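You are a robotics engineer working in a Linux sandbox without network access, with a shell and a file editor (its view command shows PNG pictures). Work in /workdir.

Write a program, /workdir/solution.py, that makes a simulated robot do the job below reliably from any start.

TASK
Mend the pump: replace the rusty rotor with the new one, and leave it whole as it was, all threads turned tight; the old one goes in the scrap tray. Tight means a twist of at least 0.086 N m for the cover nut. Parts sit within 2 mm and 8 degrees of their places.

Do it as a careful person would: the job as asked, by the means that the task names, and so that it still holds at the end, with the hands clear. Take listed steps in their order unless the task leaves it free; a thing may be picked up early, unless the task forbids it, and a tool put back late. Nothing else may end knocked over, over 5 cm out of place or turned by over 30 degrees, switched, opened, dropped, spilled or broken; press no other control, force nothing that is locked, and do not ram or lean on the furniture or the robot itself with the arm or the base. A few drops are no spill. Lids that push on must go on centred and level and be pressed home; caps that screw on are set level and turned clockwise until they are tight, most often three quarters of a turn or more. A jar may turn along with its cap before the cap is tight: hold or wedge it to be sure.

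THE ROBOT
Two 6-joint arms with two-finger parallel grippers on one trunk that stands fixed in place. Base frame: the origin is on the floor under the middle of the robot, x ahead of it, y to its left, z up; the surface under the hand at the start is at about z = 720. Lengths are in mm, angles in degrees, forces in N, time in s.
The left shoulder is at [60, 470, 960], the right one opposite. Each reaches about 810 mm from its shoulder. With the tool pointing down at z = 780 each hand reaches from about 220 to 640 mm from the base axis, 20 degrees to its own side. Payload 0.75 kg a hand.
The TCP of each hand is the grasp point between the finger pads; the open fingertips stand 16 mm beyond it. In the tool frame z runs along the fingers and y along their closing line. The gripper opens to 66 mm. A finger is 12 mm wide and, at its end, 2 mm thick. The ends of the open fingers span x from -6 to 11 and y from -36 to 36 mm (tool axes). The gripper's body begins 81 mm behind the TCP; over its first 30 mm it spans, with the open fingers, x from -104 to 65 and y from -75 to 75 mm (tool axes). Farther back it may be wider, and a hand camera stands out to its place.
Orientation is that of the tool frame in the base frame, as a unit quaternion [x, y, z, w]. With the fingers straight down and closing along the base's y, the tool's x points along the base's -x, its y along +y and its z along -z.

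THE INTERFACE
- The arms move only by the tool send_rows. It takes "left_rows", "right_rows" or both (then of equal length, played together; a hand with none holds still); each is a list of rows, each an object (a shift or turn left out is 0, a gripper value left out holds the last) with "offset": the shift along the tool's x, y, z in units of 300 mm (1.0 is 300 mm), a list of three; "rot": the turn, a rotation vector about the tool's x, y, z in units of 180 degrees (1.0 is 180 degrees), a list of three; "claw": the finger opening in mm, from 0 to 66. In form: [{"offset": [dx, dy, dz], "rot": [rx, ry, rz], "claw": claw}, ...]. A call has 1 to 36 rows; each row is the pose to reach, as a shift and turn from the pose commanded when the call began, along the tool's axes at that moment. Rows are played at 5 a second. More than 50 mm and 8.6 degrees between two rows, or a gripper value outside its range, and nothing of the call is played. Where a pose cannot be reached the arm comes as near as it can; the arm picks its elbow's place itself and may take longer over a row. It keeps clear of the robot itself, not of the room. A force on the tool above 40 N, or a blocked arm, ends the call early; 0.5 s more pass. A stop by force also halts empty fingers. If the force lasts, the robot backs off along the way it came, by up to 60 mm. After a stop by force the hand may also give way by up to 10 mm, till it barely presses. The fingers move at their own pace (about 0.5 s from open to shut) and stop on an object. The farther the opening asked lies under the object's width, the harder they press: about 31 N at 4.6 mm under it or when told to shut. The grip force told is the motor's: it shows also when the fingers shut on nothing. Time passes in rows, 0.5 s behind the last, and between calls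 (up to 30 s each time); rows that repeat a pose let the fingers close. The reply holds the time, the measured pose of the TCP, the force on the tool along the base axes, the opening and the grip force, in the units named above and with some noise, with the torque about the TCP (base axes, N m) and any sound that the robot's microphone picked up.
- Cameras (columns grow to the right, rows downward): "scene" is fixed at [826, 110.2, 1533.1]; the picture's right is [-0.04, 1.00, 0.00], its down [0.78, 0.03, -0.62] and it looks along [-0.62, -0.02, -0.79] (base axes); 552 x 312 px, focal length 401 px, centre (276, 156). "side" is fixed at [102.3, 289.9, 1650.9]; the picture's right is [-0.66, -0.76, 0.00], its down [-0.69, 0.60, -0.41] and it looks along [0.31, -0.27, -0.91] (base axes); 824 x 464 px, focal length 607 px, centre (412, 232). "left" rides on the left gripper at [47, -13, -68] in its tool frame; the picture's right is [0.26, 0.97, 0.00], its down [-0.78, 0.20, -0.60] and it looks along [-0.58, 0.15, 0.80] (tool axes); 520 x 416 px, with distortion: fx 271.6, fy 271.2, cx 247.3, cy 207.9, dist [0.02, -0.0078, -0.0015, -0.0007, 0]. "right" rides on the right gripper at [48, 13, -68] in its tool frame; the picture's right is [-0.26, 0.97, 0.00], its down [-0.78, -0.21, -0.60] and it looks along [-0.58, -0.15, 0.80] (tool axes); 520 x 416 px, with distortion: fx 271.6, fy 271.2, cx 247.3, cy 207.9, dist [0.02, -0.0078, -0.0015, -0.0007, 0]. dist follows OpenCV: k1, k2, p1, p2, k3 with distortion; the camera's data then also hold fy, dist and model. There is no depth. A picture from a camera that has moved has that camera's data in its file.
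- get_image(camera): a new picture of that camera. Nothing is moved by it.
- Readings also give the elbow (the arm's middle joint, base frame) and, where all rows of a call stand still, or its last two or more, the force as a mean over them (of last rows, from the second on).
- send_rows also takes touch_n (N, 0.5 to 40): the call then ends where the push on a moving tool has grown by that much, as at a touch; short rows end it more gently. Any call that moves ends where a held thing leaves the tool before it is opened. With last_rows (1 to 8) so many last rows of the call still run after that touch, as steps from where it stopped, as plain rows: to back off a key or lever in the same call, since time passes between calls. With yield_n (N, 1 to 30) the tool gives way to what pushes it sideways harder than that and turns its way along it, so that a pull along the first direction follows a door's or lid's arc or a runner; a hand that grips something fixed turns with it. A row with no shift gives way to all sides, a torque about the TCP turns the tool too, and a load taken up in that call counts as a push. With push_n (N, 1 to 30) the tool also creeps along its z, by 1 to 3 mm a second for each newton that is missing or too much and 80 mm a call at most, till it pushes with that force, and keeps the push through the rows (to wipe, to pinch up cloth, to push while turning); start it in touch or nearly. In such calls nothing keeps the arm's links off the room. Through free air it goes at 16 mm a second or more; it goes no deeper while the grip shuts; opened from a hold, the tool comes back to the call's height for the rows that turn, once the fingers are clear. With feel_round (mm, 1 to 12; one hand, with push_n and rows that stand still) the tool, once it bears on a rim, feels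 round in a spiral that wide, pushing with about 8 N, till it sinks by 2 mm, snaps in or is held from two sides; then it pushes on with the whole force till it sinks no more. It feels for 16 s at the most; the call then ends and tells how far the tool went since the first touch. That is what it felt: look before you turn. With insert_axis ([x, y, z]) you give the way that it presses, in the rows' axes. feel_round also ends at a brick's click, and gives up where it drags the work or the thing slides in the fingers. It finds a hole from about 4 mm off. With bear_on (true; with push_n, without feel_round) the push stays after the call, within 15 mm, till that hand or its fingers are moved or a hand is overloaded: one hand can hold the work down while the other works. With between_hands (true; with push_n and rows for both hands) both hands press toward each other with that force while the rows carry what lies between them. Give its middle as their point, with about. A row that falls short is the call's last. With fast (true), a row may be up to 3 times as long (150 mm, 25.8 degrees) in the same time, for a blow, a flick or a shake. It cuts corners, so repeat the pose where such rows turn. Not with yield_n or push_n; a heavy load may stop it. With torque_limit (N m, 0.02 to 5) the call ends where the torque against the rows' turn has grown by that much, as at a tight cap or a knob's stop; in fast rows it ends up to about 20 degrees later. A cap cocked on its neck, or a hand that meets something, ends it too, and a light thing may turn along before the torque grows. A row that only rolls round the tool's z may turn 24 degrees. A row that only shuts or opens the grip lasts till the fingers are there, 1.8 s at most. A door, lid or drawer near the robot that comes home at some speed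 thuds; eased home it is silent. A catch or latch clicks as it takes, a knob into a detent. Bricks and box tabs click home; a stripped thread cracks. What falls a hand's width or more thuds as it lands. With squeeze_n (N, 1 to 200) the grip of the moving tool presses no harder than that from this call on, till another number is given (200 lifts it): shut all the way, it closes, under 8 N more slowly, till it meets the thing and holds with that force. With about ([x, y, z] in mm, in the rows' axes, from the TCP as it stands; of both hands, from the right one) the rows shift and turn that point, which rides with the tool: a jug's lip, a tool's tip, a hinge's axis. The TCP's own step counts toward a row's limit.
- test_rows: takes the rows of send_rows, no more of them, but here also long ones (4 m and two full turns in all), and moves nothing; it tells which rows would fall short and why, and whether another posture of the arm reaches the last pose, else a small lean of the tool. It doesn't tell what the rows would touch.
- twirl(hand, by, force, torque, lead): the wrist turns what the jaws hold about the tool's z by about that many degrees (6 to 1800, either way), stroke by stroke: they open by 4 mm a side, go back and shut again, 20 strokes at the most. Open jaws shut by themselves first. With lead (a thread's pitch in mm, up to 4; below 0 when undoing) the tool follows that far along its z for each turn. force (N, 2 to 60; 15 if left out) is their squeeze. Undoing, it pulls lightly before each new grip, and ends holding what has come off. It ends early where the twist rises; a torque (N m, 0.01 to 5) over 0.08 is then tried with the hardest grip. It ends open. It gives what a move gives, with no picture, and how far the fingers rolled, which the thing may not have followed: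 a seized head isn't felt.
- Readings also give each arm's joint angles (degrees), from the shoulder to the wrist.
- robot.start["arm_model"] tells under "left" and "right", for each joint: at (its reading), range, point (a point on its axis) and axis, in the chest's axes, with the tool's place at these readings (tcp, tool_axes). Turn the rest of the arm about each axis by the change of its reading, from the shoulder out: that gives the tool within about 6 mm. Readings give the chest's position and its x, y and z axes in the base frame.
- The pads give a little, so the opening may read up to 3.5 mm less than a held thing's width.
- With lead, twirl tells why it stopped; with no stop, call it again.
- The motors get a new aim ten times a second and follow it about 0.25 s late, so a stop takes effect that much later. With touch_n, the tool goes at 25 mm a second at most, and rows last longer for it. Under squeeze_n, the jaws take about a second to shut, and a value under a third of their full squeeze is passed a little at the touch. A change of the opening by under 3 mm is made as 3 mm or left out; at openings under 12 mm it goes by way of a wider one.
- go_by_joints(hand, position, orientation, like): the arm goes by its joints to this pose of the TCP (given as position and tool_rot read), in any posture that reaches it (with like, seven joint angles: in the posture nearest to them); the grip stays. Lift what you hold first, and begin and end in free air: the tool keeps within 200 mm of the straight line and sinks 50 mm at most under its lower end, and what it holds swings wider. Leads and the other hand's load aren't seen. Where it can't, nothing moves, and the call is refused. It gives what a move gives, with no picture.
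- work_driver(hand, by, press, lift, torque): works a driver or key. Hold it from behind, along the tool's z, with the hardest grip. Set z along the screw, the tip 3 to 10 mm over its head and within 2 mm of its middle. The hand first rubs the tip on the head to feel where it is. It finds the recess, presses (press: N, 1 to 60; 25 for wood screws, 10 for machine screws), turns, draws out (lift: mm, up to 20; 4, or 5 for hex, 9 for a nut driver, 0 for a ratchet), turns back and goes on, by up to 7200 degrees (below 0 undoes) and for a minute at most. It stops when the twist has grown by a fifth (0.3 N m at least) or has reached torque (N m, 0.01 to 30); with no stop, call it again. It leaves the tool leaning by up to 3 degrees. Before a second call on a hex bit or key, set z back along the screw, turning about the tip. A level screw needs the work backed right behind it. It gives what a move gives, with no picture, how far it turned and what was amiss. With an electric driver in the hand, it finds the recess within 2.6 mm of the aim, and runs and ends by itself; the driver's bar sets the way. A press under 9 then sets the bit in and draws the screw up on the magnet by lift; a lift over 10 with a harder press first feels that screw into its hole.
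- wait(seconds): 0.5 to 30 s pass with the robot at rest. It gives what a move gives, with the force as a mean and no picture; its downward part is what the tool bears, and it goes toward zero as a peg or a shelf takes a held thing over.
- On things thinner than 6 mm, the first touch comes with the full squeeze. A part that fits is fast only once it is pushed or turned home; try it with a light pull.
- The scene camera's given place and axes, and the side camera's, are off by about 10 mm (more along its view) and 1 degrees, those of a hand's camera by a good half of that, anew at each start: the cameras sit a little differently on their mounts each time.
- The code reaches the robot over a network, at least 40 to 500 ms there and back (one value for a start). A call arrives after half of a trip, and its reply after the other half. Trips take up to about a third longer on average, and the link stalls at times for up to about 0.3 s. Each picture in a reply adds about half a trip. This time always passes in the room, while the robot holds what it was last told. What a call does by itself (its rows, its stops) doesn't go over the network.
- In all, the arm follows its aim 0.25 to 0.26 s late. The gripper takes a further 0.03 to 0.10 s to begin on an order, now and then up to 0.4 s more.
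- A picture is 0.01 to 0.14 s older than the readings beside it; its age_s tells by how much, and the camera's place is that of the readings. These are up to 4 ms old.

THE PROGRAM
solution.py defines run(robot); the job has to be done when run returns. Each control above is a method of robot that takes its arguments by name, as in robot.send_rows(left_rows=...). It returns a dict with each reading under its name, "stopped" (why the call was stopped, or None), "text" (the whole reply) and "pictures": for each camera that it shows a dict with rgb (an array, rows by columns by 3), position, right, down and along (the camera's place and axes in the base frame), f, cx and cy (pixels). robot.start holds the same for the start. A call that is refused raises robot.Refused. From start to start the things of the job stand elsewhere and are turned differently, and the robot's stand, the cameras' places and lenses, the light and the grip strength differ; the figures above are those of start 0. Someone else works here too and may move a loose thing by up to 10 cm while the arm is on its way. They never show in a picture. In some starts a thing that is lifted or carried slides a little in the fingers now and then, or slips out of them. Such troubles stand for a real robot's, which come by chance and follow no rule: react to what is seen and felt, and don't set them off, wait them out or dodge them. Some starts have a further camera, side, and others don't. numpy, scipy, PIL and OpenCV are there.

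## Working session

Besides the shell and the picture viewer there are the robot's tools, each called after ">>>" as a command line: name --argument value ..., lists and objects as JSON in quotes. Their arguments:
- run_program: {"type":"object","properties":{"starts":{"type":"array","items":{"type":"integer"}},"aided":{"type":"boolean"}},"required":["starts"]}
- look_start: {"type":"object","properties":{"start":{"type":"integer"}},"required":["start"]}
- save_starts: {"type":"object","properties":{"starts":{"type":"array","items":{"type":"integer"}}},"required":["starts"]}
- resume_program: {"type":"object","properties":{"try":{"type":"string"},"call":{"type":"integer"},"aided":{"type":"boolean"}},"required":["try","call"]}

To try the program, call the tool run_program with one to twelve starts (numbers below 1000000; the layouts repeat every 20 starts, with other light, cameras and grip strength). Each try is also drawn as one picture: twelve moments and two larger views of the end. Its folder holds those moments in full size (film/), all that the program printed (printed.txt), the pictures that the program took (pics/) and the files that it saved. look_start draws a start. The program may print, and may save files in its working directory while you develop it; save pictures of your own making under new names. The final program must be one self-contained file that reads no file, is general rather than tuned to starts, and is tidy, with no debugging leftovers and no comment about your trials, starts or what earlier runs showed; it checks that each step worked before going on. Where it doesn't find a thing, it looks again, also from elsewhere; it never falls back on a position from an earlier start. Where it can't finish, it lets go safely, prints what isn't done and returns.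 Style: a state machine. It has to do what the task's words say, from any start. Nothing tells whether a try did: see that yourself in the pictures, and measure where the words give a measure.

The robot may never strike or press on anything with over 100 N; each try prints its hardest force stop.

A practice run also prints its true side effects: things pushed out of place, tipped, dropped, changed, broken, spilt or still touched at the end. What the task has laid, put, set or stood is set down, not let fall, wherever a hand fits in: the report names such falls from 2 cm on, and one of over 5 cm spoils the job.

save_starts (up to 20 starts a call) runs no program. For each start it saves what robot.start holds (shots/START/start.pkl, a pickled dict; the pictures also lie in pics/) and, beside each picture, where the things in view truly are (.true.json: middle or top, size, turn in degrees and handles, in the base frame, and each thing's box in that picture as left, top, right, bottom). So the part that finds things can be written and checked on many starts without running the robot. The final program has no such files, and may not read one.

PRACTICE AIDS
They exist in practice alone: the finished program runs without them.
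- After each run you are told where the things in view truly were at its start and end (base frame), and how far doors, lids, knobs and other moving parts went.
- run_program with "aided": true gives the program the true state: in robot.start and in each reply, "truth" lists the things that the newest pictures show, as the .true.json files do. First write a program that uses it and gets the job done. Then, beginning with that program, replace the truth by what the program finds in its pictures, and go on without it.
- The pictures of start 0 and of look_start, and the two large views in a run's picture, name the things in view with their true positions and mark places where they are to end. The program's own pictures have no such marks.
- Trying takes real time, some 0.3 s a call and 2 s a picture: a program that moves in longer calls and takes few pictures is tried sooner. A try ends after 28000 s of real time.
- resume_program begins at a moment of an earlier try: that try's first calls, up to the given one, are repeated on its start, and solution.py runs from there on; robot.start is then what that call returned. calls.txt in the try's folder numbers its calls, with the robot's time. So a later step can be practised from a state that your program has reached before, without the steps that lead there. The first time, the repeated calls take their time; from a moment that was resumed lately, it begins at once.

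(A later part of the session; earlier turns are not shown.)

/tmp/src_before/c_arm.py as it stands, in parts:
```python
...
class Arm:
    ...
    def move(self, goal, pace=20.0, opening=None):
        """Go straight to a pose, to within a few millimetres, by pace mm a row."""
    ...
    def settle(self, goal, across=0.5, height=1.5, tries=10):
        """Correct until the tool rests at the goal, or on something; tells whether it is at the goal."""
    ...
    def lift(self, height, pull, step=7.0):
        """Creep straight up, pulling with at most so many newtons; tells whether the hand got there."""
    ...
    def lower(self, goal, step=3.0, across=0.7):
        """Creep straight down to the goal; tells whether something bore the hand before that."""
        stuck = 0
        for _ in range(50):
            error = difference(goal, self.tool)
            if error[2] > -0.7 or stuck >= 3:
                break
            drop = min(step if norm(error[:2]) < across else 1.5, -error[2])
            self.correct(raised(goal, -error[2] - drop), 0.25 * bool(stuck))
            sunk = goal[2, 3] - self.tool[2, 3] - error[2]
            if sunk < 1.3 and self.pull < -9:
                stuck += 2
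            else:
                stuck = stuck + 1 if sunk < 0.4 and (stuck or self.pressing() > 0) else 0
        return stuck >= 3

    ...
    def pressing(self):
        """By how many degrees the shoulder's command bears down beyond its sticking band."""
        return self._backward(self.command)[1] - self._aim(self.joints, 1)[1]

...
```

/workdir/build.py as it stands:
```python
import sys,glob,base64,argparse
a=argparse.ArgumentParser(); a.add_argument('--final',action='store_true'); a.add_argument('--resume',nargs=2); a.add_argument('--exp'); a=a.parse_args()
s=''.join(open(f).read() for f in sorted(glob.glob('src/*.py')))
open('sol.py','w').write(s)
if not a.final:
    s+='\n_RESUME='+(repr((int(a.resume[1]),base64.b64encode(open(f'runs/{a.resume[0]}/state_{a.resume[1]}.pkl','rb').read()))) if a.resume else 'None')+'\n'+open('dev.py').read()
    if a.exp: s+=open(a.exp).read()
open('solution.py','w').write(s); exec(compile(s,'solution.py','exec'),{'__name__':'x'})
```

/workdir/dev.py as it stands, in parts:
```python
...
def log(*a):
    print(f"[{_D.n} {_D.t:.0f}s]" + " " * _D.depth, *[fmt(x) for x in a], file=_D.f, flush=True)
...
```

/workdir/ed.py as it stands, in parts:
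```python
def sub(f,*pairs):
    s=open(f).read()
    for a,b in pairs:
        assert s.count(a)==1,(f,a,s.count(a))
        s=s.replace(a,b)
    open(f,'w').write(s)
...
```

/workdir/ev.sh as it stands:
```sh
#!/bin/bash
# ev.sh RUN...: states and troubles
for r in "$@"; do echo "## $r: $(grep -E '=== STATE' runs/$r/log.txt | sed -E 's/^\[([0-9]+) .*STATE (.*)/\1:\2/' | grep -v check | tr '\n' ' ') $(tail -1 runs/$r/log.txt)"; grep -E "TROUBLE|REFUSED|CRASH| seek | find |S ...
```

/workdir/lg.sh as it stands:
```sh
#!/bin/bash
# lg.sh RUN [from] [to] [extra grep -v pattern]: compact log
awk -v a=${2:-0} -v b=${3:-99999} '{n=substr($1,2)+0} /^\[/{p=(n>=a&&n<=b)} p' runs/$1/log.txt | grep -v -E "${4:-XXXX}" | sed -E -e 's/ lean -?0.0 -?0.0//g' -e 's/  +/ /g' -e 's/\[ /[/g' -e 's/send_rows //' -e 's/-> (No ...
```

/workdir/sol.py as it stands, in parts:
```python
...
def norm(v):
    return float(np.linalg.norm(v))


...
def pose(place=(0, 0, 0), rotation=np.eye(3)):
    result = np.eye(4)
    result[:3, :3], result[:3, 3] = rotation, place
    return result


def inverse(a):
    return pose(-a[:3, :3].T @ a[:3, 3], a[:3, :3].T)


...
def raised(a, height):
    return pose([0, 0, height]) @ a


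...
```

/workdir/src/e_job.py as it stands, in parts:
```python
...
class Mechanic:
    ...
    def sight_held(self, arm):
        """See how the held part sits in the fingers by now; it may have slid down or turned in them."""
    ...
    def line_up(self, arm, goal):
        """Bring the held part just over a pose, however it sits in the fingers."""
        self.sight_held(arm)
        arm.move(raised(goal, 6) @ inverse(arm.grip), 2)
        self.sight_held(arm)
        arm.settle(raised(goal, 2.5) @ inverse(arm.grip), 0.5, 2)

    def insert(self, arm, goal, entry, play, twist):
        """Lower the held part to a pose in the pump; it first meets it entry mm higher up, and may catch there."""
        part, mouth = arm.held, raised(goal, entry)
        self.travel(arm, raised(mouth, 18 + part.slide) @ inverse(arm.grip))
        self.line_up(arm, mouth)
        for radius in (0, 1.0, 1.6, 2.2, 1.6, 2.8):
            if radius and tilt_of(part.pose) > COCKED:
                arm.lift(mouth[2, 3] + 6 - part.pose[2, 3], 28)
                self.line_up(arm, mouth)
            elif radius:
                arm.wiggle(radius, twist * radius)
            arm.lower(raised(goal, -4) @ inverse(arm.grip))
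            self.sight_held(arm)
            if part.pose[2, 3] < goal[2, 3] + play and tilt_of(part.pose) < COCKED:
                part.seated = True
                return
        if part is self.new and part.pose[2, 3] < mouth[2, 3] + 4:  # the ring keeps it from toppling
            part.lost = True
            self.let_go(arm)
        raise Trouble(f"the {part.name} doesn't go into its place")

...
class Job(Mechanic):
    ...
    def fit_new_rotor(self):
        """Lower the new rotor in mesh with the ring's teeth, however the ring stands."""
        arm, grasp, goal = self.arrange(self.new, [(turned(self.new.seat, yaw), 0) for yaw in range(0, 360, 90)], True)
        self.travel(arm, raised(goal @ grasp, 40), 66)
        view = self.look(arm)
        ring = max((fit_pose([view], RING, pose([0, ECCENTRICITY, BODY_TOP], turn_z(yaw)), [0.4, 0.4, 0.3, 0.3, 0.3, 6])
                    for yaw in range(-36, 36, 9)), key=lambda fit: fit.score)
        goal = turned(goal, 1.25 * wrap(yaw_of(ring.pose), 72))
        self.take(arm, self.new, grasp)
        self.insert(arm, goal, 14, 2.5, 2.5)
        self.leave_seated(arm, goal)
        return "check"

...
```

```bash
cd /workdir && W=170 ./lg.sh 059_start182 851 883 'fit \[view[0-9]*\] [0-9]* [0-9.]* \[|sight ' | grep -E "\. left|correct|posefit|TRUTH|wiggle" | sed -E 's/correct left <[^>]*>//; s/new rotor \[.*//; s/ w 13.*//' | paste -sd' ' | sed -E 's/ (\[[0-9]+ [0-9]+s\] (\. left|TRUTH))/\n\1/g; s/\[[0-9]+ [0-9]+s\] ( |at|0|pose|wig)/\1/g' | cut -c1-200
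python - <<'E'
import re,glob
# grip force against catches of the new rotor
out=[]
for f in sorted(glob.glob('runs/0[3-5]*/log.txt')):
    if 'start182' in f and '053' not in f: continue
    L=open(f).read().split('\n'); inside=False
    for l in L:
        if re.search(r' take Job \w+ new rotor',l) and 'TROUBLE' not in l: inside=True; w=0; 
        m=re.search(r' w (13\.\d+) (\S+)',l)
        if m: g=float(m[2])
        if inside and ' wiggle ' in l: w+=1
        if inside and re.search(r' insert Job',l): out.append((round(g),w,f[5:-8])); inside=False
from collections import defaultdict
D=defaultdict(list)
for g,w,f in out: D[g//3*3].append(w)
for g in sorted(D): print(g,len(D[g]),[w for w in D[g] if w])
E
```

```text
[851 1690s] TRUTH rotor [-1. 1. 80.] y86.0 t0 posefit [view851] 87 0.74 <-1.0 0.6 50.6 yaw -94 lean -1.2 0.7> 
[852 1692s] . left [373.4, 14.7, 814.8] F [-4.6, 7.1, -1.3] T [0.01, -0.02, -0.01]  at <3.8 -2.8 94.0 yaw -35 lean 0.5 0.8 v> press -0.26
[853 1693s] . left [373.0, 14.3, 815.0] F [-3.1, 3.5, -0.3] T [-0.11, -0.13, -0.03]  at <3.4 -3.2 94.3 yaw -35 lean 0.8 0.9 v> press -0.27
[854 1694s] . left [372.9, 16.8, 815.1] F [-4.9, 7.9, -1.1] T [-0.13, -0.18, -0.06]  at <3.3 -0.8 94.4 yaw -35 lean 1.4 0.6 v> press -0.26
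[855 1695s] . left [372.6, 16.4, 813.0] F [-4.9, 8.0, -0.4] T [-0.07, -0.05, -0.01]  at <3.0 -1.2 92.3 yaw -35 lean 1.5 0.5 v> press -0.22
[856 1696s] . left [372.6, 16.4, 813.4] F [-1.1, 1.8, -1.7] T [-0.02, -0.01, 0.01]  at <3.0 -1.2 92.7 yaw -35 lean 1.5 0.4 v> press -1.05
[857 1698s] . left [372.8, 16.2, 814.4] F [1.4, -1.8, -1.6] T [0.11, 0.1, 0.0]  at <3.2 -1.4 93.7 yaw -35 lean 1.4 0.4 v> press -1.24
[858 1699s] . left [373.1, 14.2, 814.2] F [-3.6, 3.4, 3.8] T [-0.04, 0.01, 0.0]  0.00 at <3.5 -3.4 93.5 yaw -35 lean 1.3 0.9 v> press 0.37
[859 1700s] . left [373.0, 14.5, 814.1] F [-4.3, 5.3, 2.8] T [-0.21, -0.11, -0.01]  0.25 at <3.4 -3.1 93.4 yaw -35 lean 1.3 0.8 v> press 0.58
[860 1701s] . left [373.1, 15.0, 813.6] F [-3.2, 3.2, 5.7] T [-0.3, -0.04, 0.01]  0.25 at <3.5 -2.6 92.9 yaw -35 lean 1.4 0.7 v> press 0.75
[861 1702s] . left [373.1, 15.0, 813.5] F [-0.6, 0.1, 8.5] T [-0.15, 0.13, 0.01]  0.00 at <3.5 -2.6 92.8 yaw -35 lean 1.3 0.6 v> press 0.90
[862 1703s] . left [370.8, 16.9, 811.9] F [-5.5, 5.2, 9.0] T [-0.2, -0.05, 0.0]  0.25 at <1.2 -0.7 91.2 yaw -35 lean 2.1 0.1 v> press 0.98
[863 1704s] . left [371.1, 16.8, 811.8] F [-10.9, 10.9, 11.1] T [-0.07, 0.15, -0.04]  0.00 at <1.5 -0.8 91.1 yaw -35 lean 2.0 0.1 v> press 1.16
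[864 1705s] . left [371.7, 16.2, 811.6] F [-9.2, 10.8, 14.0] T [0.05, 0.28, -0.07]  0.25 at <2.1 -1.4 90.9 yaw -35 lean 2.0 0.1 v> press 1.29
[865 1705s] TRUTH outer rotor ring [0. 3. 47.] y-94.0 t0; rotor [0. 0. 74.] y85.0 t6 posefit [view865] 55 0.43 <-1.7 0.5 43.8 yaw -103 lean -2.0 1.9> 
[866 1710s] . left [374.9, 14.5, 810.7] F [-1.7, -0.3, 14.0] T [0.12, 0.21, -0.06] wiggle left 1.00 2.50 at <5.3 -2.9 90.0 yaw -35 lean 1.3 0.6 v> press 1.03
[867 1711s] . left [375.1, 14.7, 810.4] F [-9.0, 11.6, 13.1] T [-0.08, 0.01, -0.09]  0.00 at <5.6 -2.9 89.9 yaw -28 lean 3.5 1.4 v> press 0.98
[868 1712s] . left [374.7, 15.2, 809.8] F [-3.1, 2.5, 12.2] T [-0.2, 0.11, -0.05]  0.25 at <5.2 -2.4 89.3 yaw -27 lean 3.8 1.3 v> press 1.12
[869 1712s] TRUTH rotor [0. -1. 74.] y93.0 t4 posefit [view869] 79 0.67 <0.2 -2.7 43.7 yaw -86 lean -0.1 2.9> 
[870 1716s] . left [372.1, 18.0, 805.6] F [-9.4, 8.9, 9.7] T [-0.17, -0.04, -0.07] wiggle left 1.60 4.00 at <2.4 0.1 85.3 yaw -27 lean 4.3 0.4 v> press 0.79
[871 1718s] . left [373.4, 15.6, 806.0] F [-7.2, 9.6, 12.3] T [0.0, 0.15, 0.01]  0.00 at <3.6 -2.2 85.5 yaw -33 lean 2.6 -0.8 v> press 0.80
[872 1719s] . left [374.4, 14.6, 805.8] F [-5.2, 7.0, 13.7] T [0.22, 0.23, -0.01]  0.25 at <4.6 -3.1 85.2 yaw -34 lean 2.0 -0.8 v> press 1.03
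[873 1719s] TRUTH rotor [0. 0. 73.] y82.0 t13 posefit [view873] 38 0.40 <1.1 -0.7 37.7 yaw -110 lean -1.6 1.4> 
[874 1723s] . left [375.3, 13.3, 804.6] F [-6.3, 8.5, 9.3] T [-0.1, -0.03, -0.08] wiggle left 2.20 5.50 at <5.4 -3.9 84.0 yaw -35 lean 1.7 -0.7 v> press 0.79
[875 1724s] . left [375.0, 14.7, 803.4] F [-4.5, 9.0, 7.4] T [-0.1, -0.09, -0.11]
[876 1725s] . left [375.0, 16.4, 803.2] F [-6.7, 8.0, 7.3] T [0.02, -0.25, -0.14]  0.00 at <5.3 -1.0 82.8 yaw -23 lean 5.0 0.5 v> press 0.63
[877 1726s] . left [375.9, 16.4, 803.2] F [-10.5, 17.0, 11.0] T [-0.02, 0.03, -0.19]  0.00 at <6.2 -1.0 82.8 yaw -19 lean 5.3 0.5 v> press 0.64
[878 1727s] . left [375.9, 16.3, 803.3] F [-7.4, 12.5, 14.3] T [-0.01, 0.16, -0.19]  0.25 at <6.1 -1.1 82.9 yaw -19 lean 5.1 0.2 v> press 0.78
[879 1727s] TRUTH outer rotor ring [0. 3. 47.] y-91.0 t0; rotor [-1. 1. 73.] y96.0 t12 posefit [view879] 45 0.54 <0.5 -1.2 37.3 yaw -85 lean 1.0 1.4> 
[880 1732s] . left [376.8, 15.5, 803.7] F [-5.6, 9.1, 11.7] T [-0.14, -0.02, -0.11] wiggle left 1.60 4.00 at <7.1 -2.3 83.3 yaw -19 lean 4.5 0.6 v> press 1.07
[881 1733s] . left [376.9, 14.6, 804.2] F [-4.8, 7.3, 8.5] T [-0.26, -0.07, 0.06]  0.00 at <7.1 -3.1 83.7 yaw -25 lean 3.0 -1.0 v> press 0.73
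[882 1734s] . left [374.0, 16.1, 800.9] F [0.4, -0.9, 0.5] T [-0.07, -0.01, 0.01]  0.25 TROUBLE the left hand was stopped
[883 1736s] . left [373.8, 16.2, 805.3] F [5.4, -9.5, -3.5] T [0.07, 0.02, -0.02]  at <3.9 -1.5 84.7 yaw -27 lean 3.0 -1.9 v> press -2.50
18 1 []
21 11 [3, 2, 4]
24 10 [2]
27 15 []
30 12 [1]
33 41 [1, 2, 1]
```

```bash
cd /workdir && cat > t84.py <<'E'
import re,glob,numpy as np
from collections import defaultdict,Counter
W=defaultdict(Counter); R=[]
for f in sorted(glob.glob('runs/0[3-5]*/log.txt')):
    if 'start182' in f and '053' not in f: continue
    L=open(f).read().split('\n'); part=None
    for i,l in enumerate(L):
        m=re.search(r' take Job \w+ (new rotor|cover|nut|rusty rotor)',l)
        if m and 'TROUBLE' not in l: part=m[1]; w=0; start=i
        if part and ' wiggle ' in l: w+=1
        m=re.search(r' insert Job',l)
        if m and part:
            W[part][(w,'T' if 'TROUBLE' in l else '')]+=1
            seg=L[start:i]; k=[j for j,x in enumerate(seg) if ' settle ' in x]
            if k:
                k=k[0]; pre=[x for x in seg[:k] if ' correct ' in x or ' move ' in x]
                cor=[x for x in seg[k:] if ' correct ' in x][:3]
                P=lambda x:[np.array(g.split(),float) for g in re.findall(r'<(\S+ \S+ \S+) yaw',x)]
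                press=float(seg[k].split('press')[-1]) if 'press' in seg[k] else None
                if len(cor)>=2 and press is not None:
                    g,a=P(seg[k]); e=[np.linalg.norm((P(x)[0]-P(x)[1])[:2]) for x in cor[:2]]
                    R.append((part,press,np.linalg.norm((g-a)[:2]),*e,w,a[2]-g[2]))
            part=None
for p in W: print(p,sorted(W[p].items()))
for p in ('new rotor','cover','nut'):
    A=np.array([r[1:] for r in R if r[0]==p])
    for nm,s in (('down',A[:,0]>-0.6),('mid',(A[:,0]<=-0.6)&(A[:,0]>-1.6)),('up',A[:,0]<=-1.6)):
        if s.any(): print(p,nm,s.sum(),'settled',np.percentile(A[s,1],[50,90]).round(2),'step1',np.percentile(A[s,2],[50,90]).round(2),'step2',np.percentile(A[s,3],[50,90]).round(2),'caught',(A[s,4]>0).sum(),'dz',np.percentile(A[s,5],[10,50,90]).round(1))
E
python t84.py
```

```text
new rotor [((0, ''), 81), ((0, 'T'), 1), ((1, ''), 3), ((2, ''), 3), ((3, ''), 1), ((4, ''), 1)]
cover [((0, ''), 79), ((0, 'T'), 2), ((3, ''), 1), ((4, ''), 1), ((5, 'T'), 3)]
nut [((0, ''), 162)]
new rotor down 29 settled [0.36 0.51] step1 [0.6  1.13] step2 [0.5  0.81] caught 1 dz [-0.9 -0.1  1.2]
new rotor mid 8 settled [0.42 0.71] step1 [0.65 1.06] step2 [0.68 1.47] caught 1 dz [-1.  -0.6  0.5]
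new rotor up 52 settled [0.38 0.61] step1 [0.75 1.6 ] step2 [0.61 1.14] caught 6 dz [-1.3 -0.3  1.3]
cover down 22 settled [0.25 0.42] step1 [0.62 1.29] step2 [0.55 1.28] caught 3 dz [-1.4 -1.   1.4]
cover mid 6 settled [0.4  0.57] step1 [0.7  1.86] step2 [1.17 2.06] caught 0 dz [-1.6 -0.6  0.1]
cover up 56 settled [0.42 0.62] step1 [0.79 1.6 ] step2 [0.64 1.6 ] caught 2 dz [-1.4 -0.1  1.4]
nut down 81 settled [0.36 0.5 ] step1 [0.51 1.2 ] step2 [0.4  0.91] caught 0 dz [-1.3 -0.1  0.8]
nut mid 27 settled [0.41 0.7 ] step1 [0.71 1.38] step2 [0.5  1.18] caught 0 dz [-1.2 -0.5  0.6]
nut up 54 settled [0.41 0.61] step1 [0.72 1.33] step2 [0.45 1.01] caught 0 dz [-1.5 -0.   1. ]
```

```bash
cd /workdir && grep -E "insert Job.*TROUBLE" runs/0[3-5]*/log.txt | grep -v 182 | sed -E 's/  +/ /g' | cut -c1-170; python - <<'E'
from ed import *
f='src/e_job.py'
sub('src/c_arm.py',('''            drop = min(step if norm(error[:2]) < across else 1.5, -error[2])
''','''            on_course = norm(error[:2]) < across and self.pressing() > -0.6
            drop = min(step if on_course else 1.5, -error[2])
'''))
sub(f,('''        arm.move(raised(goal, 6) @ inverse(arm.grip), 2)
        self.sight_held(arm)
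        arm.settle(raised(goal, 2.5) @ inverse(arm.grip), 0.5, 2)
''','''        arm.move(raised(goal, 7) @ inverse(arm.grip), 2)
        self.sight_held(arm)
        arm.settle(raised(goal, 4) @ inverse(arm.grip), 0.5, 2)
'''),
('def insert(self, arm, goal, entry, play, twist):','def insert(self, arm, goal, entry, play, twist, tries=6):'),
('for radius in (0, 1.0, 1.6, 2.2, 1.6, 2.8):','for radius in (0, 1.0, 1.6, 2.2, 1.6, 2.8)[:tries]:'),
('arm.lift(mouth[2, 3] + 6 - part.pose[2, 3], 28)','arm.lift(mouth[2, 3] + 7 - part.pose[2, 3], 28)'),
('self.insert(arm, goal, 14, 2.5, 2.5)','self.insert(arm, goal, 14, 2.5, 2.5, tries=4)'))
E
python lint.py; mkdir -p bak/v14 && cp src/*.py bak/v14/; python build.py
```

```text
runs/031_start112/log.txt:[371 655s] insert Job right <0.0 0.0 30.0 yaw 1 lean 0.0 0.0> 14 2.50 2.50 TROUBLE the new rotor slipped out of the fingers
runs/031_start117/log.txt:[454 673s] insert Job right <0.0 0.0 54.0 yaw 0 lean 0.0 0.0> 38 2.50 1.00 TROUBLE the cover doesn't go into its place
runs/031_start120/log.txt:[449 779s] insert Job left <0.0 0.0 54.0 yaw 0 lean 0.0 0.0> 38 2.50 1.00 TROUBLE the cover doesn't go into its place
runs/031_start120/log.txt:[557 950s] insert Job left <0.0 0.0 54.0 yaw 0 lean 0.0 0.0> 38 2.50 1.00 TROUBLE the cover doesn't go into its place
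runs/035_start125/log.txt:[417 672s] insert Job right <0.0 0.0 54.0 yaw 0 lean 0.0 0.0> 38 2.50 1.00 TROUBLE the cover slipped out of the fingers
runs/053_start181/log.txt:[439 772s] insert Job right <0.0 0.0 54.0 yaw 0 lean 0.0 0.0> 38 2.50 1.00 TROUBLE the right hand can't reach that far
unknown attrs ['start', 'send_rows', 'Refused', 'go_by_joints', 'get_image']
unused defs []
unused attrs []
long []
```

>>> run_program --starts '[192,193,194,195,196,197,198,199,212,213,214,215]' --aided true

```text
start 192: the program ran to its end; ended at 1158 s after 684 calls; force stops 0; side effects: none; picture: runs/060_start192/film.png
truly, at the start (base frame, mm): rotor middle [546.0, -91.0, 751.0], turned 145.0 degrees; pump cover middle [420.0, -30.0, 786.0], turned -90.0 degrees; cover nut middle [420.0, 18.0, 788.0], turned -90.0 degrees; cover nut middle [420.0, -78.0, 788.0], turned -90.0 degrees; rusty rotor middle [420.0, -30.0, 781.0], turned -90.0 degrees; scrap top [460.0, 140.0, 724.0], turned -90.0 degrees; scrap tray middle [460.0, 140.0, 735.0], turned -90.0 degrees; rotor rest middle [490.0, -200.0, 731.0], turned -90.0 degrees; kitchen roll middle [670.0, 170.0, 835.0], turned 90.0 degrees; leaflet middle [684.0, -112.0, 853.0], turned -90.0 degrees
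truly, at the end (base frame, mm): rotor middle [420.0, -30.0, 781.0], turned 89.0 degrees; pump cover middle [420.0, -30.0, 786.0], turned -90.0 degrees; cover nut middle [420.0, 18.0, 788.0], turned 151.0 degrees; cover nut middle [420.0, -78.0, 788.0], turned 88.0 degrees; rusty rotor middle [462.0, 144.0, 755.0], turned -46.0 degrees; scrap top [460.0, 140.0, 724.0], turned -90.0 degrees; folded blue shorts middle [379.0, -512.0, 744.0], turned -89.0 degrees; folded blue shorts middle [383.0, -508.0, 728.0], turned -91.0 degrees; rotor rest middle [490.0, -200.0, 731.0], turned -90.0 degrees; scrap tray middle [460.0, 140.0, 735.0], turned -90.0 degrees
A nut is turned to 0.20 N m.
A nut is turned to 0.21 N m.
The pump is mended.

start 193: the program ran to its end; ended at 1208 s after 689 calls; force stops 0; side effects: none; picture: runs/060_start193/film.png
truly, at the start (base frame, mm): rotor middle [299.0, -55.0, 751.0], turned -77.0 degrees; pump cover middle [370.0, 20.0, 786.0], turned -90.0 degrees; cover nut middle [370.0, 68.0, 788.0], turned -90.0 degrees; cover nut middle [370.0, -28.0, 788.0], turned -90.0 degrees; rusty rotor middle [370.0, 20.0, 781.0], turned -90.0 degrees; scrap top [410.0, 190.0, 724.0], turned -90.0 degrees; scrap tray middle [410.0, 190.0, 735.0], turned -90.0 degrees; rotor rest middle [440.0, -150.0, 731.0], turned -90.0 degrees; kitchen roll middle [620.0, 220.0, 835.0], turned 90.0 degrees; leaflet middle [634.0, -62.0, 853.0], turned -90.0 degrees
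truly, at the end (base frame, mm): rotor middle [370.0, 20.0, 781.0], turned 0.0 degrees; pump cover middle [370.0, 20.0, 786.0], turned -90.0 degrees; cover nut middle [370.0, 68.0, 788.0], turned 91.0 degrees; cover nut middle [370.0, -28.0, 788.0], turned 148.0 degrees; rusty rotor middle [413.0, 194.0, 755.0], turned -135.0 degrees; scrap top [410.0, 190.0, 724.0], turned -90.0 degrees; folded blue shorts middle [329.0, -462.0, 744.0], turned -89.0 degrees; folded blue shorts middle [333.0, -458.0, 728.0], turned -91.0 degrees; scrap tray middle [410.0, 190.0, 735.0], turned -90.0 degrees; rotor rest middle [440.0, -150.0, 731.0], turned -90.0 degrees; kitchen roll middle [620.0, 220.0, 835.0], turned 90.0 degrees
A nut is turned to 0.19 N m.
A nut is turned to 0.21 N m.
The pump is mended.

start 194: the program ran to its end; ended at 1279 s after 723 calls; force stops 0; side effects: none; picture: runs/060_start194/film.png
truly, at the start (base frame, mm): rotor middle [384.0, -250.0, 751.0], turned -54.0 degrees; pump cover middle [370.0, -30.0, 786.0], turned -90.0 degrees; cover nut middle [370.0, 18.0, 788.0], turned -90.0 degrees; cover nut middle [370.0, -78.0, 788.0], turned -90.0 degrees; rusty rotor middle [370.0, -30.0, 781.0], turned -90.0 degrees; scrap top [410.0, 140.0, 724.0], turned -90.0 degrees; scrap tray middle [410.0, 140.0, 735.0], turned -90.0 degrees; rotor rest middle [440.0, -200.0, 731.0], turned -90.0 degrees; kitchen roll middle [620.0, 170.0, 835.0], turned 90.0 degrees; leaflet middle [634.0, -112.0, 853.0], turned -90.0 degrees; folded blue shorts middle [329.0, -512.0, 744.0], turned -89.0 degrees; folded blue shorts middle [333.0, -508.0, 728.0], turned -91.0 degrees
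truly, at the end (base frame, mm): rotor middle [370.0, -30.0, 781.0], turned -90.0 degrees; pump cover middle [370.0, -30.0, 786.0], turned -90.0 degrees; cover nut middle [370.0, 18.0, 788.0], turned 32.0 degrees; cover nut middle [370.0, -78.0, 788.0], turned 89.0 degrees; rusty rotor middle [413.0, 143.0, 755.0], turned 45.0 degrees; scrap top [410.0, 140.0, 724.0], turned -90.0 degrees; folded blue shorts middle [329.0, -512.0, 744.0], turned -89.0 degrees; folded blue shorts middle [333.0, -508.0, 728.0], turned -91.0 degrees; rotor rest middle [440.0, -200.0, 731.0], turned -90.0 degrees; scrap tray middle [410.0, 140.0, 735.0], turned -90.0 degrees; kitchen roll middle [620.0, 170.0, 835.0], turned 90.0 degrees
A nut is turned to 0.19 N m.
Setback in put_nut_on: the nut is no longer where it was
A nut is turned to 0.18 N m.
The pump is mended.

start 195: the program ran to its end; ended at 1315 s after 679 calls; force stops 0; side effects: none; picture: runs/060_start195/film.png
truly, at the start (base frame, mm): rotor middle [427.0, -189.0, 751.0], turned 12.0 degrees; pump cover middle [420.0, -30.0, 786.0], turned -90.0 degrees; cover nut middle [420.0, 18.0, 788.0], turned -90.0 degrees; cover nut middle [420.0, -78.0, 788.0], turned -90.0 degrees; rusty rotor middle [420.0, -30.0, 781.0], turned -90.0 degrees; scrap top [460.0, 140.0, 724.0], turned -90.0 degrees; scrap tray middle [460.0, 140.0, 735.0], turned -90.0 degrees; rotor rest middle [490.0, -200.0, 731.0], turned -90.0 degrees; kitchen roll middle [670.0, 170.0, 835.0], turned 90.0 degrees; leaflet middle [684.0, -112.0, 853.0], turned -90.0 degrees; folded blue shorts middle [379.0, -512.0, 744.0], turned -89.0 degrees; folded blue shorts middle [383.0, -508.0, 728.0], turned -91.0 degrees
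truly, at the end (base frame, mm): rotor middle [420.0, -30.0, 781.0], turned 0.0 degrees; pump cover middle [420.0, -30.0, 786.0], turned -90.0 degrees; cover nut middle [420.0, 18.0, 788.0], turned 150.0 degrees; cover nut middle [420.0, -78.0, 788.0], turned -152.0 degrees; rusty rotor middle [461.0, 144.0, 755.0], turned -46.0 degrees; scrap top [460.0, 140.0, 724.0], turned -90.0 degrees; folded blue shorts middle [379.0, -512.0, 744.0], turned -89.0 degrees; folded blue shorts middle [383.0, -508.0, 728.0], turned -91.0 degrees; rotor rest middle [490.0, -200.0, 731.0], turned -90.0 degrees; scrap tray middle [460.0, 140.0, 735.0], turned -90.0 degrees
A nut is turned to 0.21 N m.
A nut is turned to 0.19 N m.
The pump is mended.

start 196: the program ran to its end; ended at 1193 s after 692 calls; force stops 0; side effects: none; picture: runs/060_start196/film.png
truly, at the start (base frame, mm): rotor middle [436.0, -173.0, 751.0], turned -74.0 degrees; pump cover middle [320.0, 20.0, 786.0], turned -90.0 degrees; cover nut middle [320.0, 68.0, 788.0], turned -90.0 degrees; cover nut middle [320.0, -28.0, 788.0], turned -90.0 degrees; rusty rotor middle [320.0, 20.0, 781.0], turned -90.0 degrees; scrap top [360.0, 190.0, 724.0], turned -90.0 degrees; rotor rest middle [394.0, -173.0, 731.0], turned -56.0 degrees; scrap tray middle [360.0, 190.0, 735.0], turned -90.0 degrees; kitchen roll middle [570.0, 220.0, 835.0], turned 90.0 degrees; leaflet middle [584.0, -62.0, 853.0], turned -90.0 degrees; folded blue shorts middle [279.0, -462.0, 744.0], turned -89.0 degrees; folded blue shorts middle [283.0, -458.0, 728.0], turned -91.0 degrees
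truly, at the end (base frame, mm): rotor middle [320.0, 20.0, 781.0], turned -90.0 degrees; pump cover middle [320.0, 19.0, 786.0], turned -90.0 degrees; cover nut middle [320.0, 68.0, 788.0], turned -148.0 degrees; cover nut middle [320.0, -28.0, 788.0], turned 148.0 degrees; rusty rotor middle [364.0, 184.0, 755.0], turned -136.0 degrees; scrap top [360.0, 190.0, 724.0], turned -90.0 degrees; folded blue shorts middle [279.0, -462.0, 744.0], turned -89.0 degrees; folded blue shorts middle [283.0, -458.0, 728.0], turned -91.0 degrees; scrap tray middle [360.0, 190.0, 735.0], turned -90.0 degrees; kitchen roll middle [570.0, 220.0, 835.0], turned 90.0 degrees; rotor rest middle [394.0, -173.0, 731.0], turned -56.0 degrees
A nut is turned to 0.18 N m.
A nut is turned to 0.18 N m.
The pump is mended.

start 197: the program ran to its end; ended at 1597 s after 789 calls; force stops 0; side effects: none; picture: runs/060_start197/film.png
truly, at the start (base frame, mm): rotor middle [334.0, -123.0, 751.0], turned -34.0 degrees; pump cover middle [370.0, 20.0, 786.0], turned -90.0 degrees; cover nut middle [370.0, 68.0, 788.0], turned -90.0 degrees; cover nut middle [370.0, -28.0, 788.0], turned -90.0 degrees; rusty rotor middle [370.0, 20.0, 781.0], turned -90.0 degrees; scrap top [410.0, 190.0, 724.0], turned -90.0 degrees; scrap tray middle [410.0, 190.0, 735.0], turned -90.0 degrees; kitchen roll middle [620.0, 220.0, 835.0], turned 90.0 degrees; rotor rest middle [440.0, -150.0, 731.0], turned -90.0 degrees; leaflet middle [634.0, -62.0, 853.0], turned -90.0 degrees
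truly, at the end (base frame, mm): rotor middle [370.0, 20.0, 781.0], turned 180.0 degrees; pump cover middle [370.0, 20.0, 786.0], turned -90.0 degrees; cover nut middle [370.0, 68.0, 788.0], turned 147.0 degrees; cover nut middle [370.0, -28.0, 788.0], turned 90.0 degrees; rusty rotor middle [413.0, 193.0, 755.0], turned -136.0 degrees; scrap top [410.0, 190.0, 724.0], turned -90.0 degrees; folded blue shorts middle [329.0, -462.0, 744.0], turned -89.0 degrees; folded blue shorts middle [333.0, -458.0, 728.0], turned -91.0 degrees; scrap tray middle [410.0, 190.0, 735.0], turned -90.0 degrees; rotor rest middle [440.0, -150.0, 731.0], turned -90.0 degrees; kitchen roll middle [620.0, 220.0, 835.0], turned 90.0 degrees
Setback in fit_new_rotor: the new rotor is no longer where it was
Setback in fit_new_rotor: the new rotor is no longer where it was
A nut is turned to 0.20 N m.
A nut is turned to 0.17 N m.
The pump is mended.

start 198: the program ran to its end; ended at 1132 s after 690 calls; force stops 0; side effects: none; picture: runs/060_start198/film.png
truly, at the start (base frame, mm): rotor middle [363.0, -145.0, 751.0], turned 38.0 degrees; pump cover middle [370.0, -30.0, 786.0], turned -90.0 degrees; cover nut middle [370.0, 18.0, 788.0], turned -90.0 degrees; cover nut middle [370.0, -78.0, 788.0], turned -90.0 degrees; rusty rotor middle [370.0, -30.0, 781.0], turned -90.0 degrees; scrap top [410.0, 140.0, 724.0], turned -90.0 degrees; scrap tray middle [410.0, 140.0, 735.0], turned -90.0 degrees; kitchen roll middle [620.0, 170.0, 835.0], turned 90.0 degrees; rotor rest middle [440.0, -200.0, 731.0], turned -90.0 degrees; leaflet middle [634.0, -112.0, 853.0], turned -90.0 degrees; oil can middle [820.0, 170.0, 813.0], turned 160.0 degrees
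truly, at the end (base frame, mm): rotor middle [370.0, -30.0, 781.0], turned -1.0 degrees; pump cover middle [370.0, -29.0, 786.0], turned -90.0 degrees; cover nut middle [370.0, 18.0, 788.0], turned 149.0 degrees; cover nut middle [370.0, -78.0, 788.0], turned 89.0 degrees; rusty rotor middle [413.0, 145.0, 755.0], turned 44.0 degrees; scrap top [410.0, 140.0, 724.0], turned -90.0 degrees; folded blue shorts middle [329.0, -512.0, 744.0], turned -89.0 degrees; folded blue shorts middle [334.0, -508.0, 728.0], turned -91.0 degrees; rotor rest middle [440.0, -200.0, 731.0], turned -90.0 degrees; scrap tray middle [410.0, 140.0, 735.0], turned -90.0 degrees; kitchen roll middle [620.0, 170.0, 835.0], turned 90.0 degrees
A nut is turned to 0.20 N m.
A nut is turned to 0.18 N m.
The pump is mended.

start 199: the program ran to its end; ended at 1148 s after 689 calls; force stops 0; side effects: none; picture: runs/060_start199/film.png
truly, at the start (base frame, mm): rotor middle [417.0, -161.0, 751.0], turned -148.0 degrees; pump cover middle [420.0, 70.0, 786.0], turned -90.0 degrees; cover nut middle [420.0, 118.0, 788.0], turned -90.0 degrees; cover nut middle [420.0, 22.0, 788.0], turned -90.0 degrees; rusty rotor middle [420.0, 70.0, 781.0], turned -90.0 degrees; scrap top [460.0, 240.0, 724.0], turned -90.0 degrees; rotor rest middle [490.0, -100.0, 731.0], turned -90.0 degrees; scrap tray middle [460.0, 240.0, 735.0], turned -90.0 degrees; kitchen roll middle [670.0, 270.0, 835.0], turned 90.0 degrees; leaflet middle [684.0, -12.0, 853.0], turned -90.0 degrees; folded blue shorts middle [379.0, -412.0, 744.0], turned -89.0 degrees; folded blue shorts middle [383.0, -408.0, 728.0], turned -91.0 degrees
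truly, at the end (base frame, mm): rotor middle [420.0, 70.0, 781.0], turned -90.0 degrees; pump cover middle [420.0, 70.0, 786.0], turned -90.0 degrees; cover nut middle [420.0, 118.0, 788.0], turned -149.0 degrees; cover nut middle [420.0, 22.0, 788.0], turned 150.0 degrees; rusty rotor middle [462.0, 245.0, 755.0], turned -136.0 degrees; scrap top [460.0, 240.0, 724.0], turned -90.0 degrees; folded blue shorts middle [379.0, -412.0, 744.0], turned -89.0 degrees; folded blue shorts middle [383.0, -408.0, 728.0], turned -91.0 degrees; scrap tray middle [460.0, 240.0, 735.0], turned -90.0 degrees; kitchen roll middle [670.0, 270.0, 835.0], turned 90.0 degrees; rotor rest middle [490.0, -100.0, 731.0], turned -90.0 degrees
A nut is turned to 0.17 N m.
A nut is turned to 0.18 N m.
The pump is mended.

start 212: the program ran to its end; ended at 1144 s after 706 calls; force stops 0; side effects: none; picture: runs/060_start212/film.png
truly, at the start (base frame, mm): rotor middle [546.0, -91.0, 751.0], turned 145.0 degrees; pump cover middle [420.0, -30.0, 786.0], turned -90.0 degrees; cover nut middle [420.0, 18.0, 788.0], turned -90.0 degrees; cover nut middle [420.0, -78.0, 788.0], turned -90.0 degrees; rusty rotor middle [420.0, -30.0, 781.0], turned -90.0 degrees; scrap top [460.0, 140.0, 724.0], turned -90.0 degrees; scrap tray middle [460.0, 140.0, 735.0], turned -90.0 degrees; rotor rest middle [490.0, -200.0, 731.0], turned -90.0 degrees; kitchen roll middle [670.0, 170.0, 835.0], turned 90.0 degrees; leaflet middle [684.0, -112.0, 853.0], turned -90.0 degrees
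truly, at the end (base frame, mm): rotor middle [420.0, -30.0, 781.0], turned 90.0 degrees; pump cover middle [420.0, -31.0, 786.0], turned -90.0 degrees; cover nut middle [420.0, 18.0, 788.0], turned 152.0 degrees; cover nut middle [420.0, -78.0, 788.0], turned 88.0 degrees; rusty rotor middle [463.0, 143.0, 755.0], turned -45.0 degrees; scrap top [460.0, 140.0, 724.0], turned -90.0 degrees; folded blue shorts middle [379.0, -512.0, 744.0], turned -89.0 degrees; folded blue shorts middle [383.0, -508.0, 728.0], turned -91.0 degrees; rotor rest middle [490.0, -200.0, 731.0], turned -90.0 degrees; scrap tray middle [460.0, 140.0, 735.0], turned -90.0 degrees
A nut is turned to 0.18 N m.
A nut is turned to 0.18 N m.
The pump is mended.

start 213: the program ran to its end; ended at 1160 s after 694 calls; force stops 0; side effects: none; picture: runs/060_start213/film.png
truly, at the start (base frame, mm): rotor middle [299.0, -55.0, 751.0], turned -77.0 degrees; pump cover middle [370.0, 20.0, 786.0], turned -90.0 degrees; cover nut middle [370.0, 68.0, 788.0], turned -90.0 degrees; cover nut middle [370.0, -28.0, 788.0], turned -90.0 degrees; rusty rotor middle [370.0, 20.0, 781.0], turned -90.0 degrees; scrap top [410.0, 190.0, 724.0], turned -90.0 degrees; scrap tray middle [410.0, 190.0, 735.0], turned -90.0 degrees; kitchen roll middle [620.0, 220.0, 835.0], turned 90.0 degrees; rotor rest middle [440.0, -150.0, 731.0], turned -90.0 degrees; leaflet middle [634.0, -62.0, 853.0], turned -90.0 degrees; folded blue shorts middle [329.0, -462.0, 744.0], turned -89.0 degrees; folded blue shorts middle [334.0, -458.0, 728.0], turned -91.0 degrees
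truly, at the end (base frame, mm): rotor middle [370.0, 20.0, 781.0], turned -1.0 degrees; pump cover middle [370.0, 20.0, 786.0], turned -90.0 degrees; cover nut middle [370.0, 68.0, 788.0], turned 151.0 degrees; cover nut middle [370.0, -28.0, 788.0], turned -149.0 degrees; rusty rotor middle [413.0, 185.0, 755.0], turned -135.0 degrees; scrap top [410.0, 190.0, 724.0], turned -90.0 degrees; folded blue shorts middle [329.0, -462.0, 744.0], turned -89.0 degrees; folded blue shorts middle [334.0, -458.0, 728.0], turned -91.0 degrees; scrap tray middle [410.0, 190.0, 735.0], turned -90.0 degrees; rotor rest middle [440.0, -150.0, 731.0], turned -90.0 degrees; kitchen roll middle [620.0, 220.0, 835.0], turned 90.0 degrees
A nut is turned to 0.18 N m.
A nut is turned to 0.20 N m.
The pump is mended.

start 214: the program ran to its end; ended at 1553 s after 765 calls; force stops 0; side effects: none; picture: runs/060_start214/film.png
truly, at the start (base frame, mm): rotor middle [384.0, -250.0, 751.0], turned -53.0 degrees; pump cover middle [370.0, -30.0, 786.0], turned -90.0 degrees; cover nut middle [370.0, 18.0, 788.0], turned -90.0 degrees; cover nut middle [370.0, -78.0, 788.0], turned -90.0 degrees; rusty rotor middle [370.0, -30.0, 781.0], turned -90.0 degrees; scrap top [410.0, 140.0, 724.0], turned -90.0 degrees; scrap tray middle [410.0, 140.0, 735.0], turned -90.0 degrees; kitchen roll middle [620.0, 170.0, 835.0], turned 90.0 degrees; rotor rest middle [440.0, -200.0, 731.0], turned -90.0 degrees; leaflet middle [634.0, -112.0, 853.0], turned -90.0 degrees; folded blue shorts middle [329.0, -512.0, 744.0], turned -89.0 degrees; folded blue shorts middle [334.0, -508.0, 728.0], turned -91.0 degrees
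truly, at the end (base frame, mm): rotor middle [370.0, -30.0, 781.0], turned -90.0 degrees; pump cover middle [370.0, -30.0, 786.0], turned -90.0 degrees; cover nut middle [370.0, 18.0, 788.0], turned 151.0 degrees; cover nut middle [370.0, -78.0, 788.0], turned -150.0 degrees; rusty rotor middle [413.0, 134.0, 755.0], turned -45.0 degrees; scrap top [410.0, 140.0, 724.0], turned -90.0 degrees; folded blue shorts middle [329.0, -512.0, 744.0], turned -89.0 degrees; folded blue shorts middle [334.0, -508.0, 728.0], turned -91.0 degrees; rotor rest middle [440.0, -200.0, 731.0], turned -90.0 degrees; scrap tray middle [410.0, 140.0, 735.0], turned -90.0 degrees; kitchen roll middle [620.0, 170.0, 835.0], turned 90.0 degrees
Setback in scrap_old_rotor: the rusty rotor slipped out of the fingers
A nut is turned to 0.19 N m.
A nut is turned to 0.21 N m.
The pump is mended.

start 215: the program ran to its end; ended at 1100 s after 678 calls; force stops 0; side effects: none; picture: runs/060_start215/film.png
truly, at the start (base frame, mm): rotor middle [427.0, -189.0, 751.0], turned 12.0 degrees; pump cover middle [420.0, -30.0, 786.0], turned -90.0 degrees; cover nut middle [420.0, 18.0, 788.0], turned -90.0 degrees; cover nut middle [420.0, -78.0, 788.0], turned -90.0 degrees; rusty rotor middle [420.0, -30.0, 781.0], turned -90.0 degrees; scrap top [460.0, 140.0, 724.0], turned -90.0 degrees; scrap tray middle [460.0, 140.0, 735.0], turned -90.0 degrees; rotor rest middle [490.0, -200.0, 731.0], turned -90.0 degrees; kitchen roll middle [670.0, 170.0, 835.0], turned 90.0 degrees; leaflet middle [684.0, -112.0, 853.0], turned -90.0 degrees; folded blue shorts middle [379.0, -512.0, 744.0], turned -89.0 degrees; folded blue shorts middle [384.0, -508.0, 728.0],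 turned -91.0 degrees
truly, at the end (base frame, mm): rotor middle [420.0, -30.0, 781.0], turned 0.0 degrees; pump cover middle [420.0, -30.0, 786.0], turned -90.0 degrees; cover nut middle [420.0, 18.0, 788.0], turned 152.0 degrees; cover nut middle [420.0, -78.0, 788.0], turned 89.0 degrees; rusty rotor middle [463.0, 143.0, 755.0], turned -45.0 degrees; scrap top [460.0, 140.0, 724.0], turned -90.0 degrees; folded blue shorts middle [379.0, -512.0, 744.0], turned -89.0 degrees; folded blue shorts middle [384.0, -508.0, 728.0], turned -91.0 degrees; rotor rest middle [490.0, -200.0, 731.0], turned -90.0 degrees; scrap tray middle [460.0, 140.0, 735.0], turned -90.0 degrees
A nut is turned to 0.17 N m.
A nut is turned to 0.22 N m.
The pump is mended.
```

```bash
cd /workdir; W=150 ./ev.sh 060_start197 060_start214; sed -i "s#runs/0\[3-5\]\*/log.txt#runs/06*/log.txt#" t84.py && python t84.py; W=200 ./lg.sh 060_start197 345 430 'fit \[view[0-9]*\] [0-9]* [0-9.]* \[|correct|\. right|\. left|merit|props|roll|move|travel|sight ' | grep -E "TRUTH|STATE|is_gone.*True|find|sight_loose|reach_for" | cut -c1-170 | head -40
```

```text
## 060_start197: 0:survey 57:take_nut_off 170:take_nut_off 277:take_cover_off 324:scrap_old_rotor 367:fit_new_rotor 375:recover 394:fit_new_rotor 397:recover 415:fit_new_rotor 486:put_cover_on 546:put_nut_on 660:put_nut_on 787:finish  [789 1597s] END real 1695.46 cpu 159.30
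[49 91s] find Job scrap tray  upright=True -> True
[49 91s] find Job new rotor  upright=True -> True
[375 719s] reach_for Job right new rotor <2.2 -0.6 51.6 yaw -15 lean -0.0 -0.0 v> TROUBLE the new rotor is no longer where it was
[386 736s] find Job new rotor  -> True
[394 769s] find Job new rotor  25 -> True
[394 769s] seek Job new rotor  -> 
[397 792s] reach_for Job right new rotor <-7.3 7.3 46.1 yaw 135 lean -37.8 37.8 v> TROUBLE the new rotor is no longer where it was
[407 808s] find Job new rotor  -> True
[415 842s] find Job new rotor  25 -> True
[415 842s] seek Job new rotor  -> 
## 060_start214: 0:survey 57:take_nut_off 168:take_nut_off 271:take_cover_off 311:scrap_old_rotor 329:recover 347:clear_away 387:scrap_old_rotor 422:fit_new_rotor 470:put_cover_on 522:put_nut_on 640:put_nut_on 763:finish  [765 1553s] END real 1654.89 cpu 143.06
[49 93s] find Job scrap tray  upright=True -> True
[49 93s] find Job new rotor  upright=True -> True
[329 650s] move left <-2.6 0.9 152.4 yaw 180 lean -0.2 0.2 v> 12 None TROUBLE the rusty rotor slipped out of the fingers
[339 663s] find Job rusty rotor  -> True
[347 703s] find Job rusty rotor  25 -> True
[347 703s] seek Job rusty rotor  -> 
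new rotor [((0, ''), 12)]
cover [((0, ''), 12)]
nut [((0, ''), 24)]
new rotor down 2 settled [0.44 0.49] step1 [0.32 0.39] step2 [0.76 1.01] caught 0 dz [-0.9 -0.8 -0.8]
new rotor mid 5 settled [0.36 1.22] step1 [0.61 1.33] step2 [0.73 1.15] caught 0 dz [-2.1 -1.  -0.4]
new rotor up 5 settled [0.41 0.63] step1 [0.54 1.32] step2 [0.36 1.25] caught 0 dz [0.1 0.2 0.9]
cover down 6 settled [0.39 0.42] step1 [0.46 1.01] step2 [0.81 1.42] caught 0 dz [-1.9 -1.2  1. ]
cover mid 1 settled [0.41 0.41] step1 [0.51 0.51] step2 [0. 0.] caught 0 dz [-1. -1. -1.]
cover up 5 settled [0.36 0.47] step1 [1.33 1.9 ] step2 [0.64 1.25] caught 0 dz [-1.2 -0.3  0.7]
nut down 12 settled [0.32 0.49] step1 [0.63 1.43] step2 [0.61 1.18] caught 0 dz [-1.3 -0.5  1.4]
nut mid 3 settled [0.32 0.7 ] step1 [1.2  1.49] step2 [0.67 0.7 ] caught 0 dz [-1.2 -1.  -0.1]
nut up 9 settled [0.41 0.55] step1 [0.85 1.4 ] step2 [0.63 1.37] caught 0 dz [-0.6  0.2  0.6]
[346 664s] TRUTH rusty rotor [42. 175. 43.] y-136.0 t1
[354 676s] TRUTH rusty rotor [43. 173. 35.] y-136.0 t1
[358 682s] TRUTH rusty rotor [43. 173. 35.] y-136.0 t0
[358 682s] sight_loose rusty rotor view358 -> True
[358 682s] === STATE check
[361 688s] TRUTH outer rotor ring [0. 3. 47.] y-89.0 t0
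[367 697s] === STATE fit_new_rotor
[375 719s] TRUTH rotor [-68. -191. 13.] y64.0 t101
[375 719s] sight_loose new rotor view375 [12 8 5 3 2 2] -> False
[375 719s] is_gone new rotor [view375] -> True
[375 719s] reach_for right new rotor <2.2 -0.6 51.6 yaw -15 v> TROUBLE the new rotor is no longer where it was
[375 719s] === STATE recover
[377 723s] === STATE check
[386 736s] find new rotor [view380 view382 view384 view386] -> True
[394 769s] find new rotor [view388 view390 view392 view394] 25 -> True
[394 769s] === STATE fit_new_rotor
[397 792s] sight_loose new rotor view397 [12 8 5 3 2 2] -> False
[397 792s] is_gone new rotor [view397] -> True
[397 792s] reach_for right new rotor <-7.3 7.3 46.1 yaw 135 lean -37.8 37.8 v> TROUBLE the new rotor is no longer where it was
[397 792s] === STATE recover
[399 797s] === STATE check
[407 808s] find new rotor [view401 view403 view405 view407] -> True
[415 842s] find new rotor [view409 view411 view413 view415] 25 -> True
[415 842s] === STATE fit_new_rotor
[417 862s] sight_loose new rotor view417 [12 8 5 3 2 2] -> True
[419 865s] sight_loose new rotor view419 [6 4 2 2] -> True
[421 869s] reach_for right new rotor <-7.3 7.3 46.1 yaw 135 lean -37.8 37.8 v> -> None
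[426 876s] TRUTH rotor [-67. -192. 29.] y64.0 t101
```

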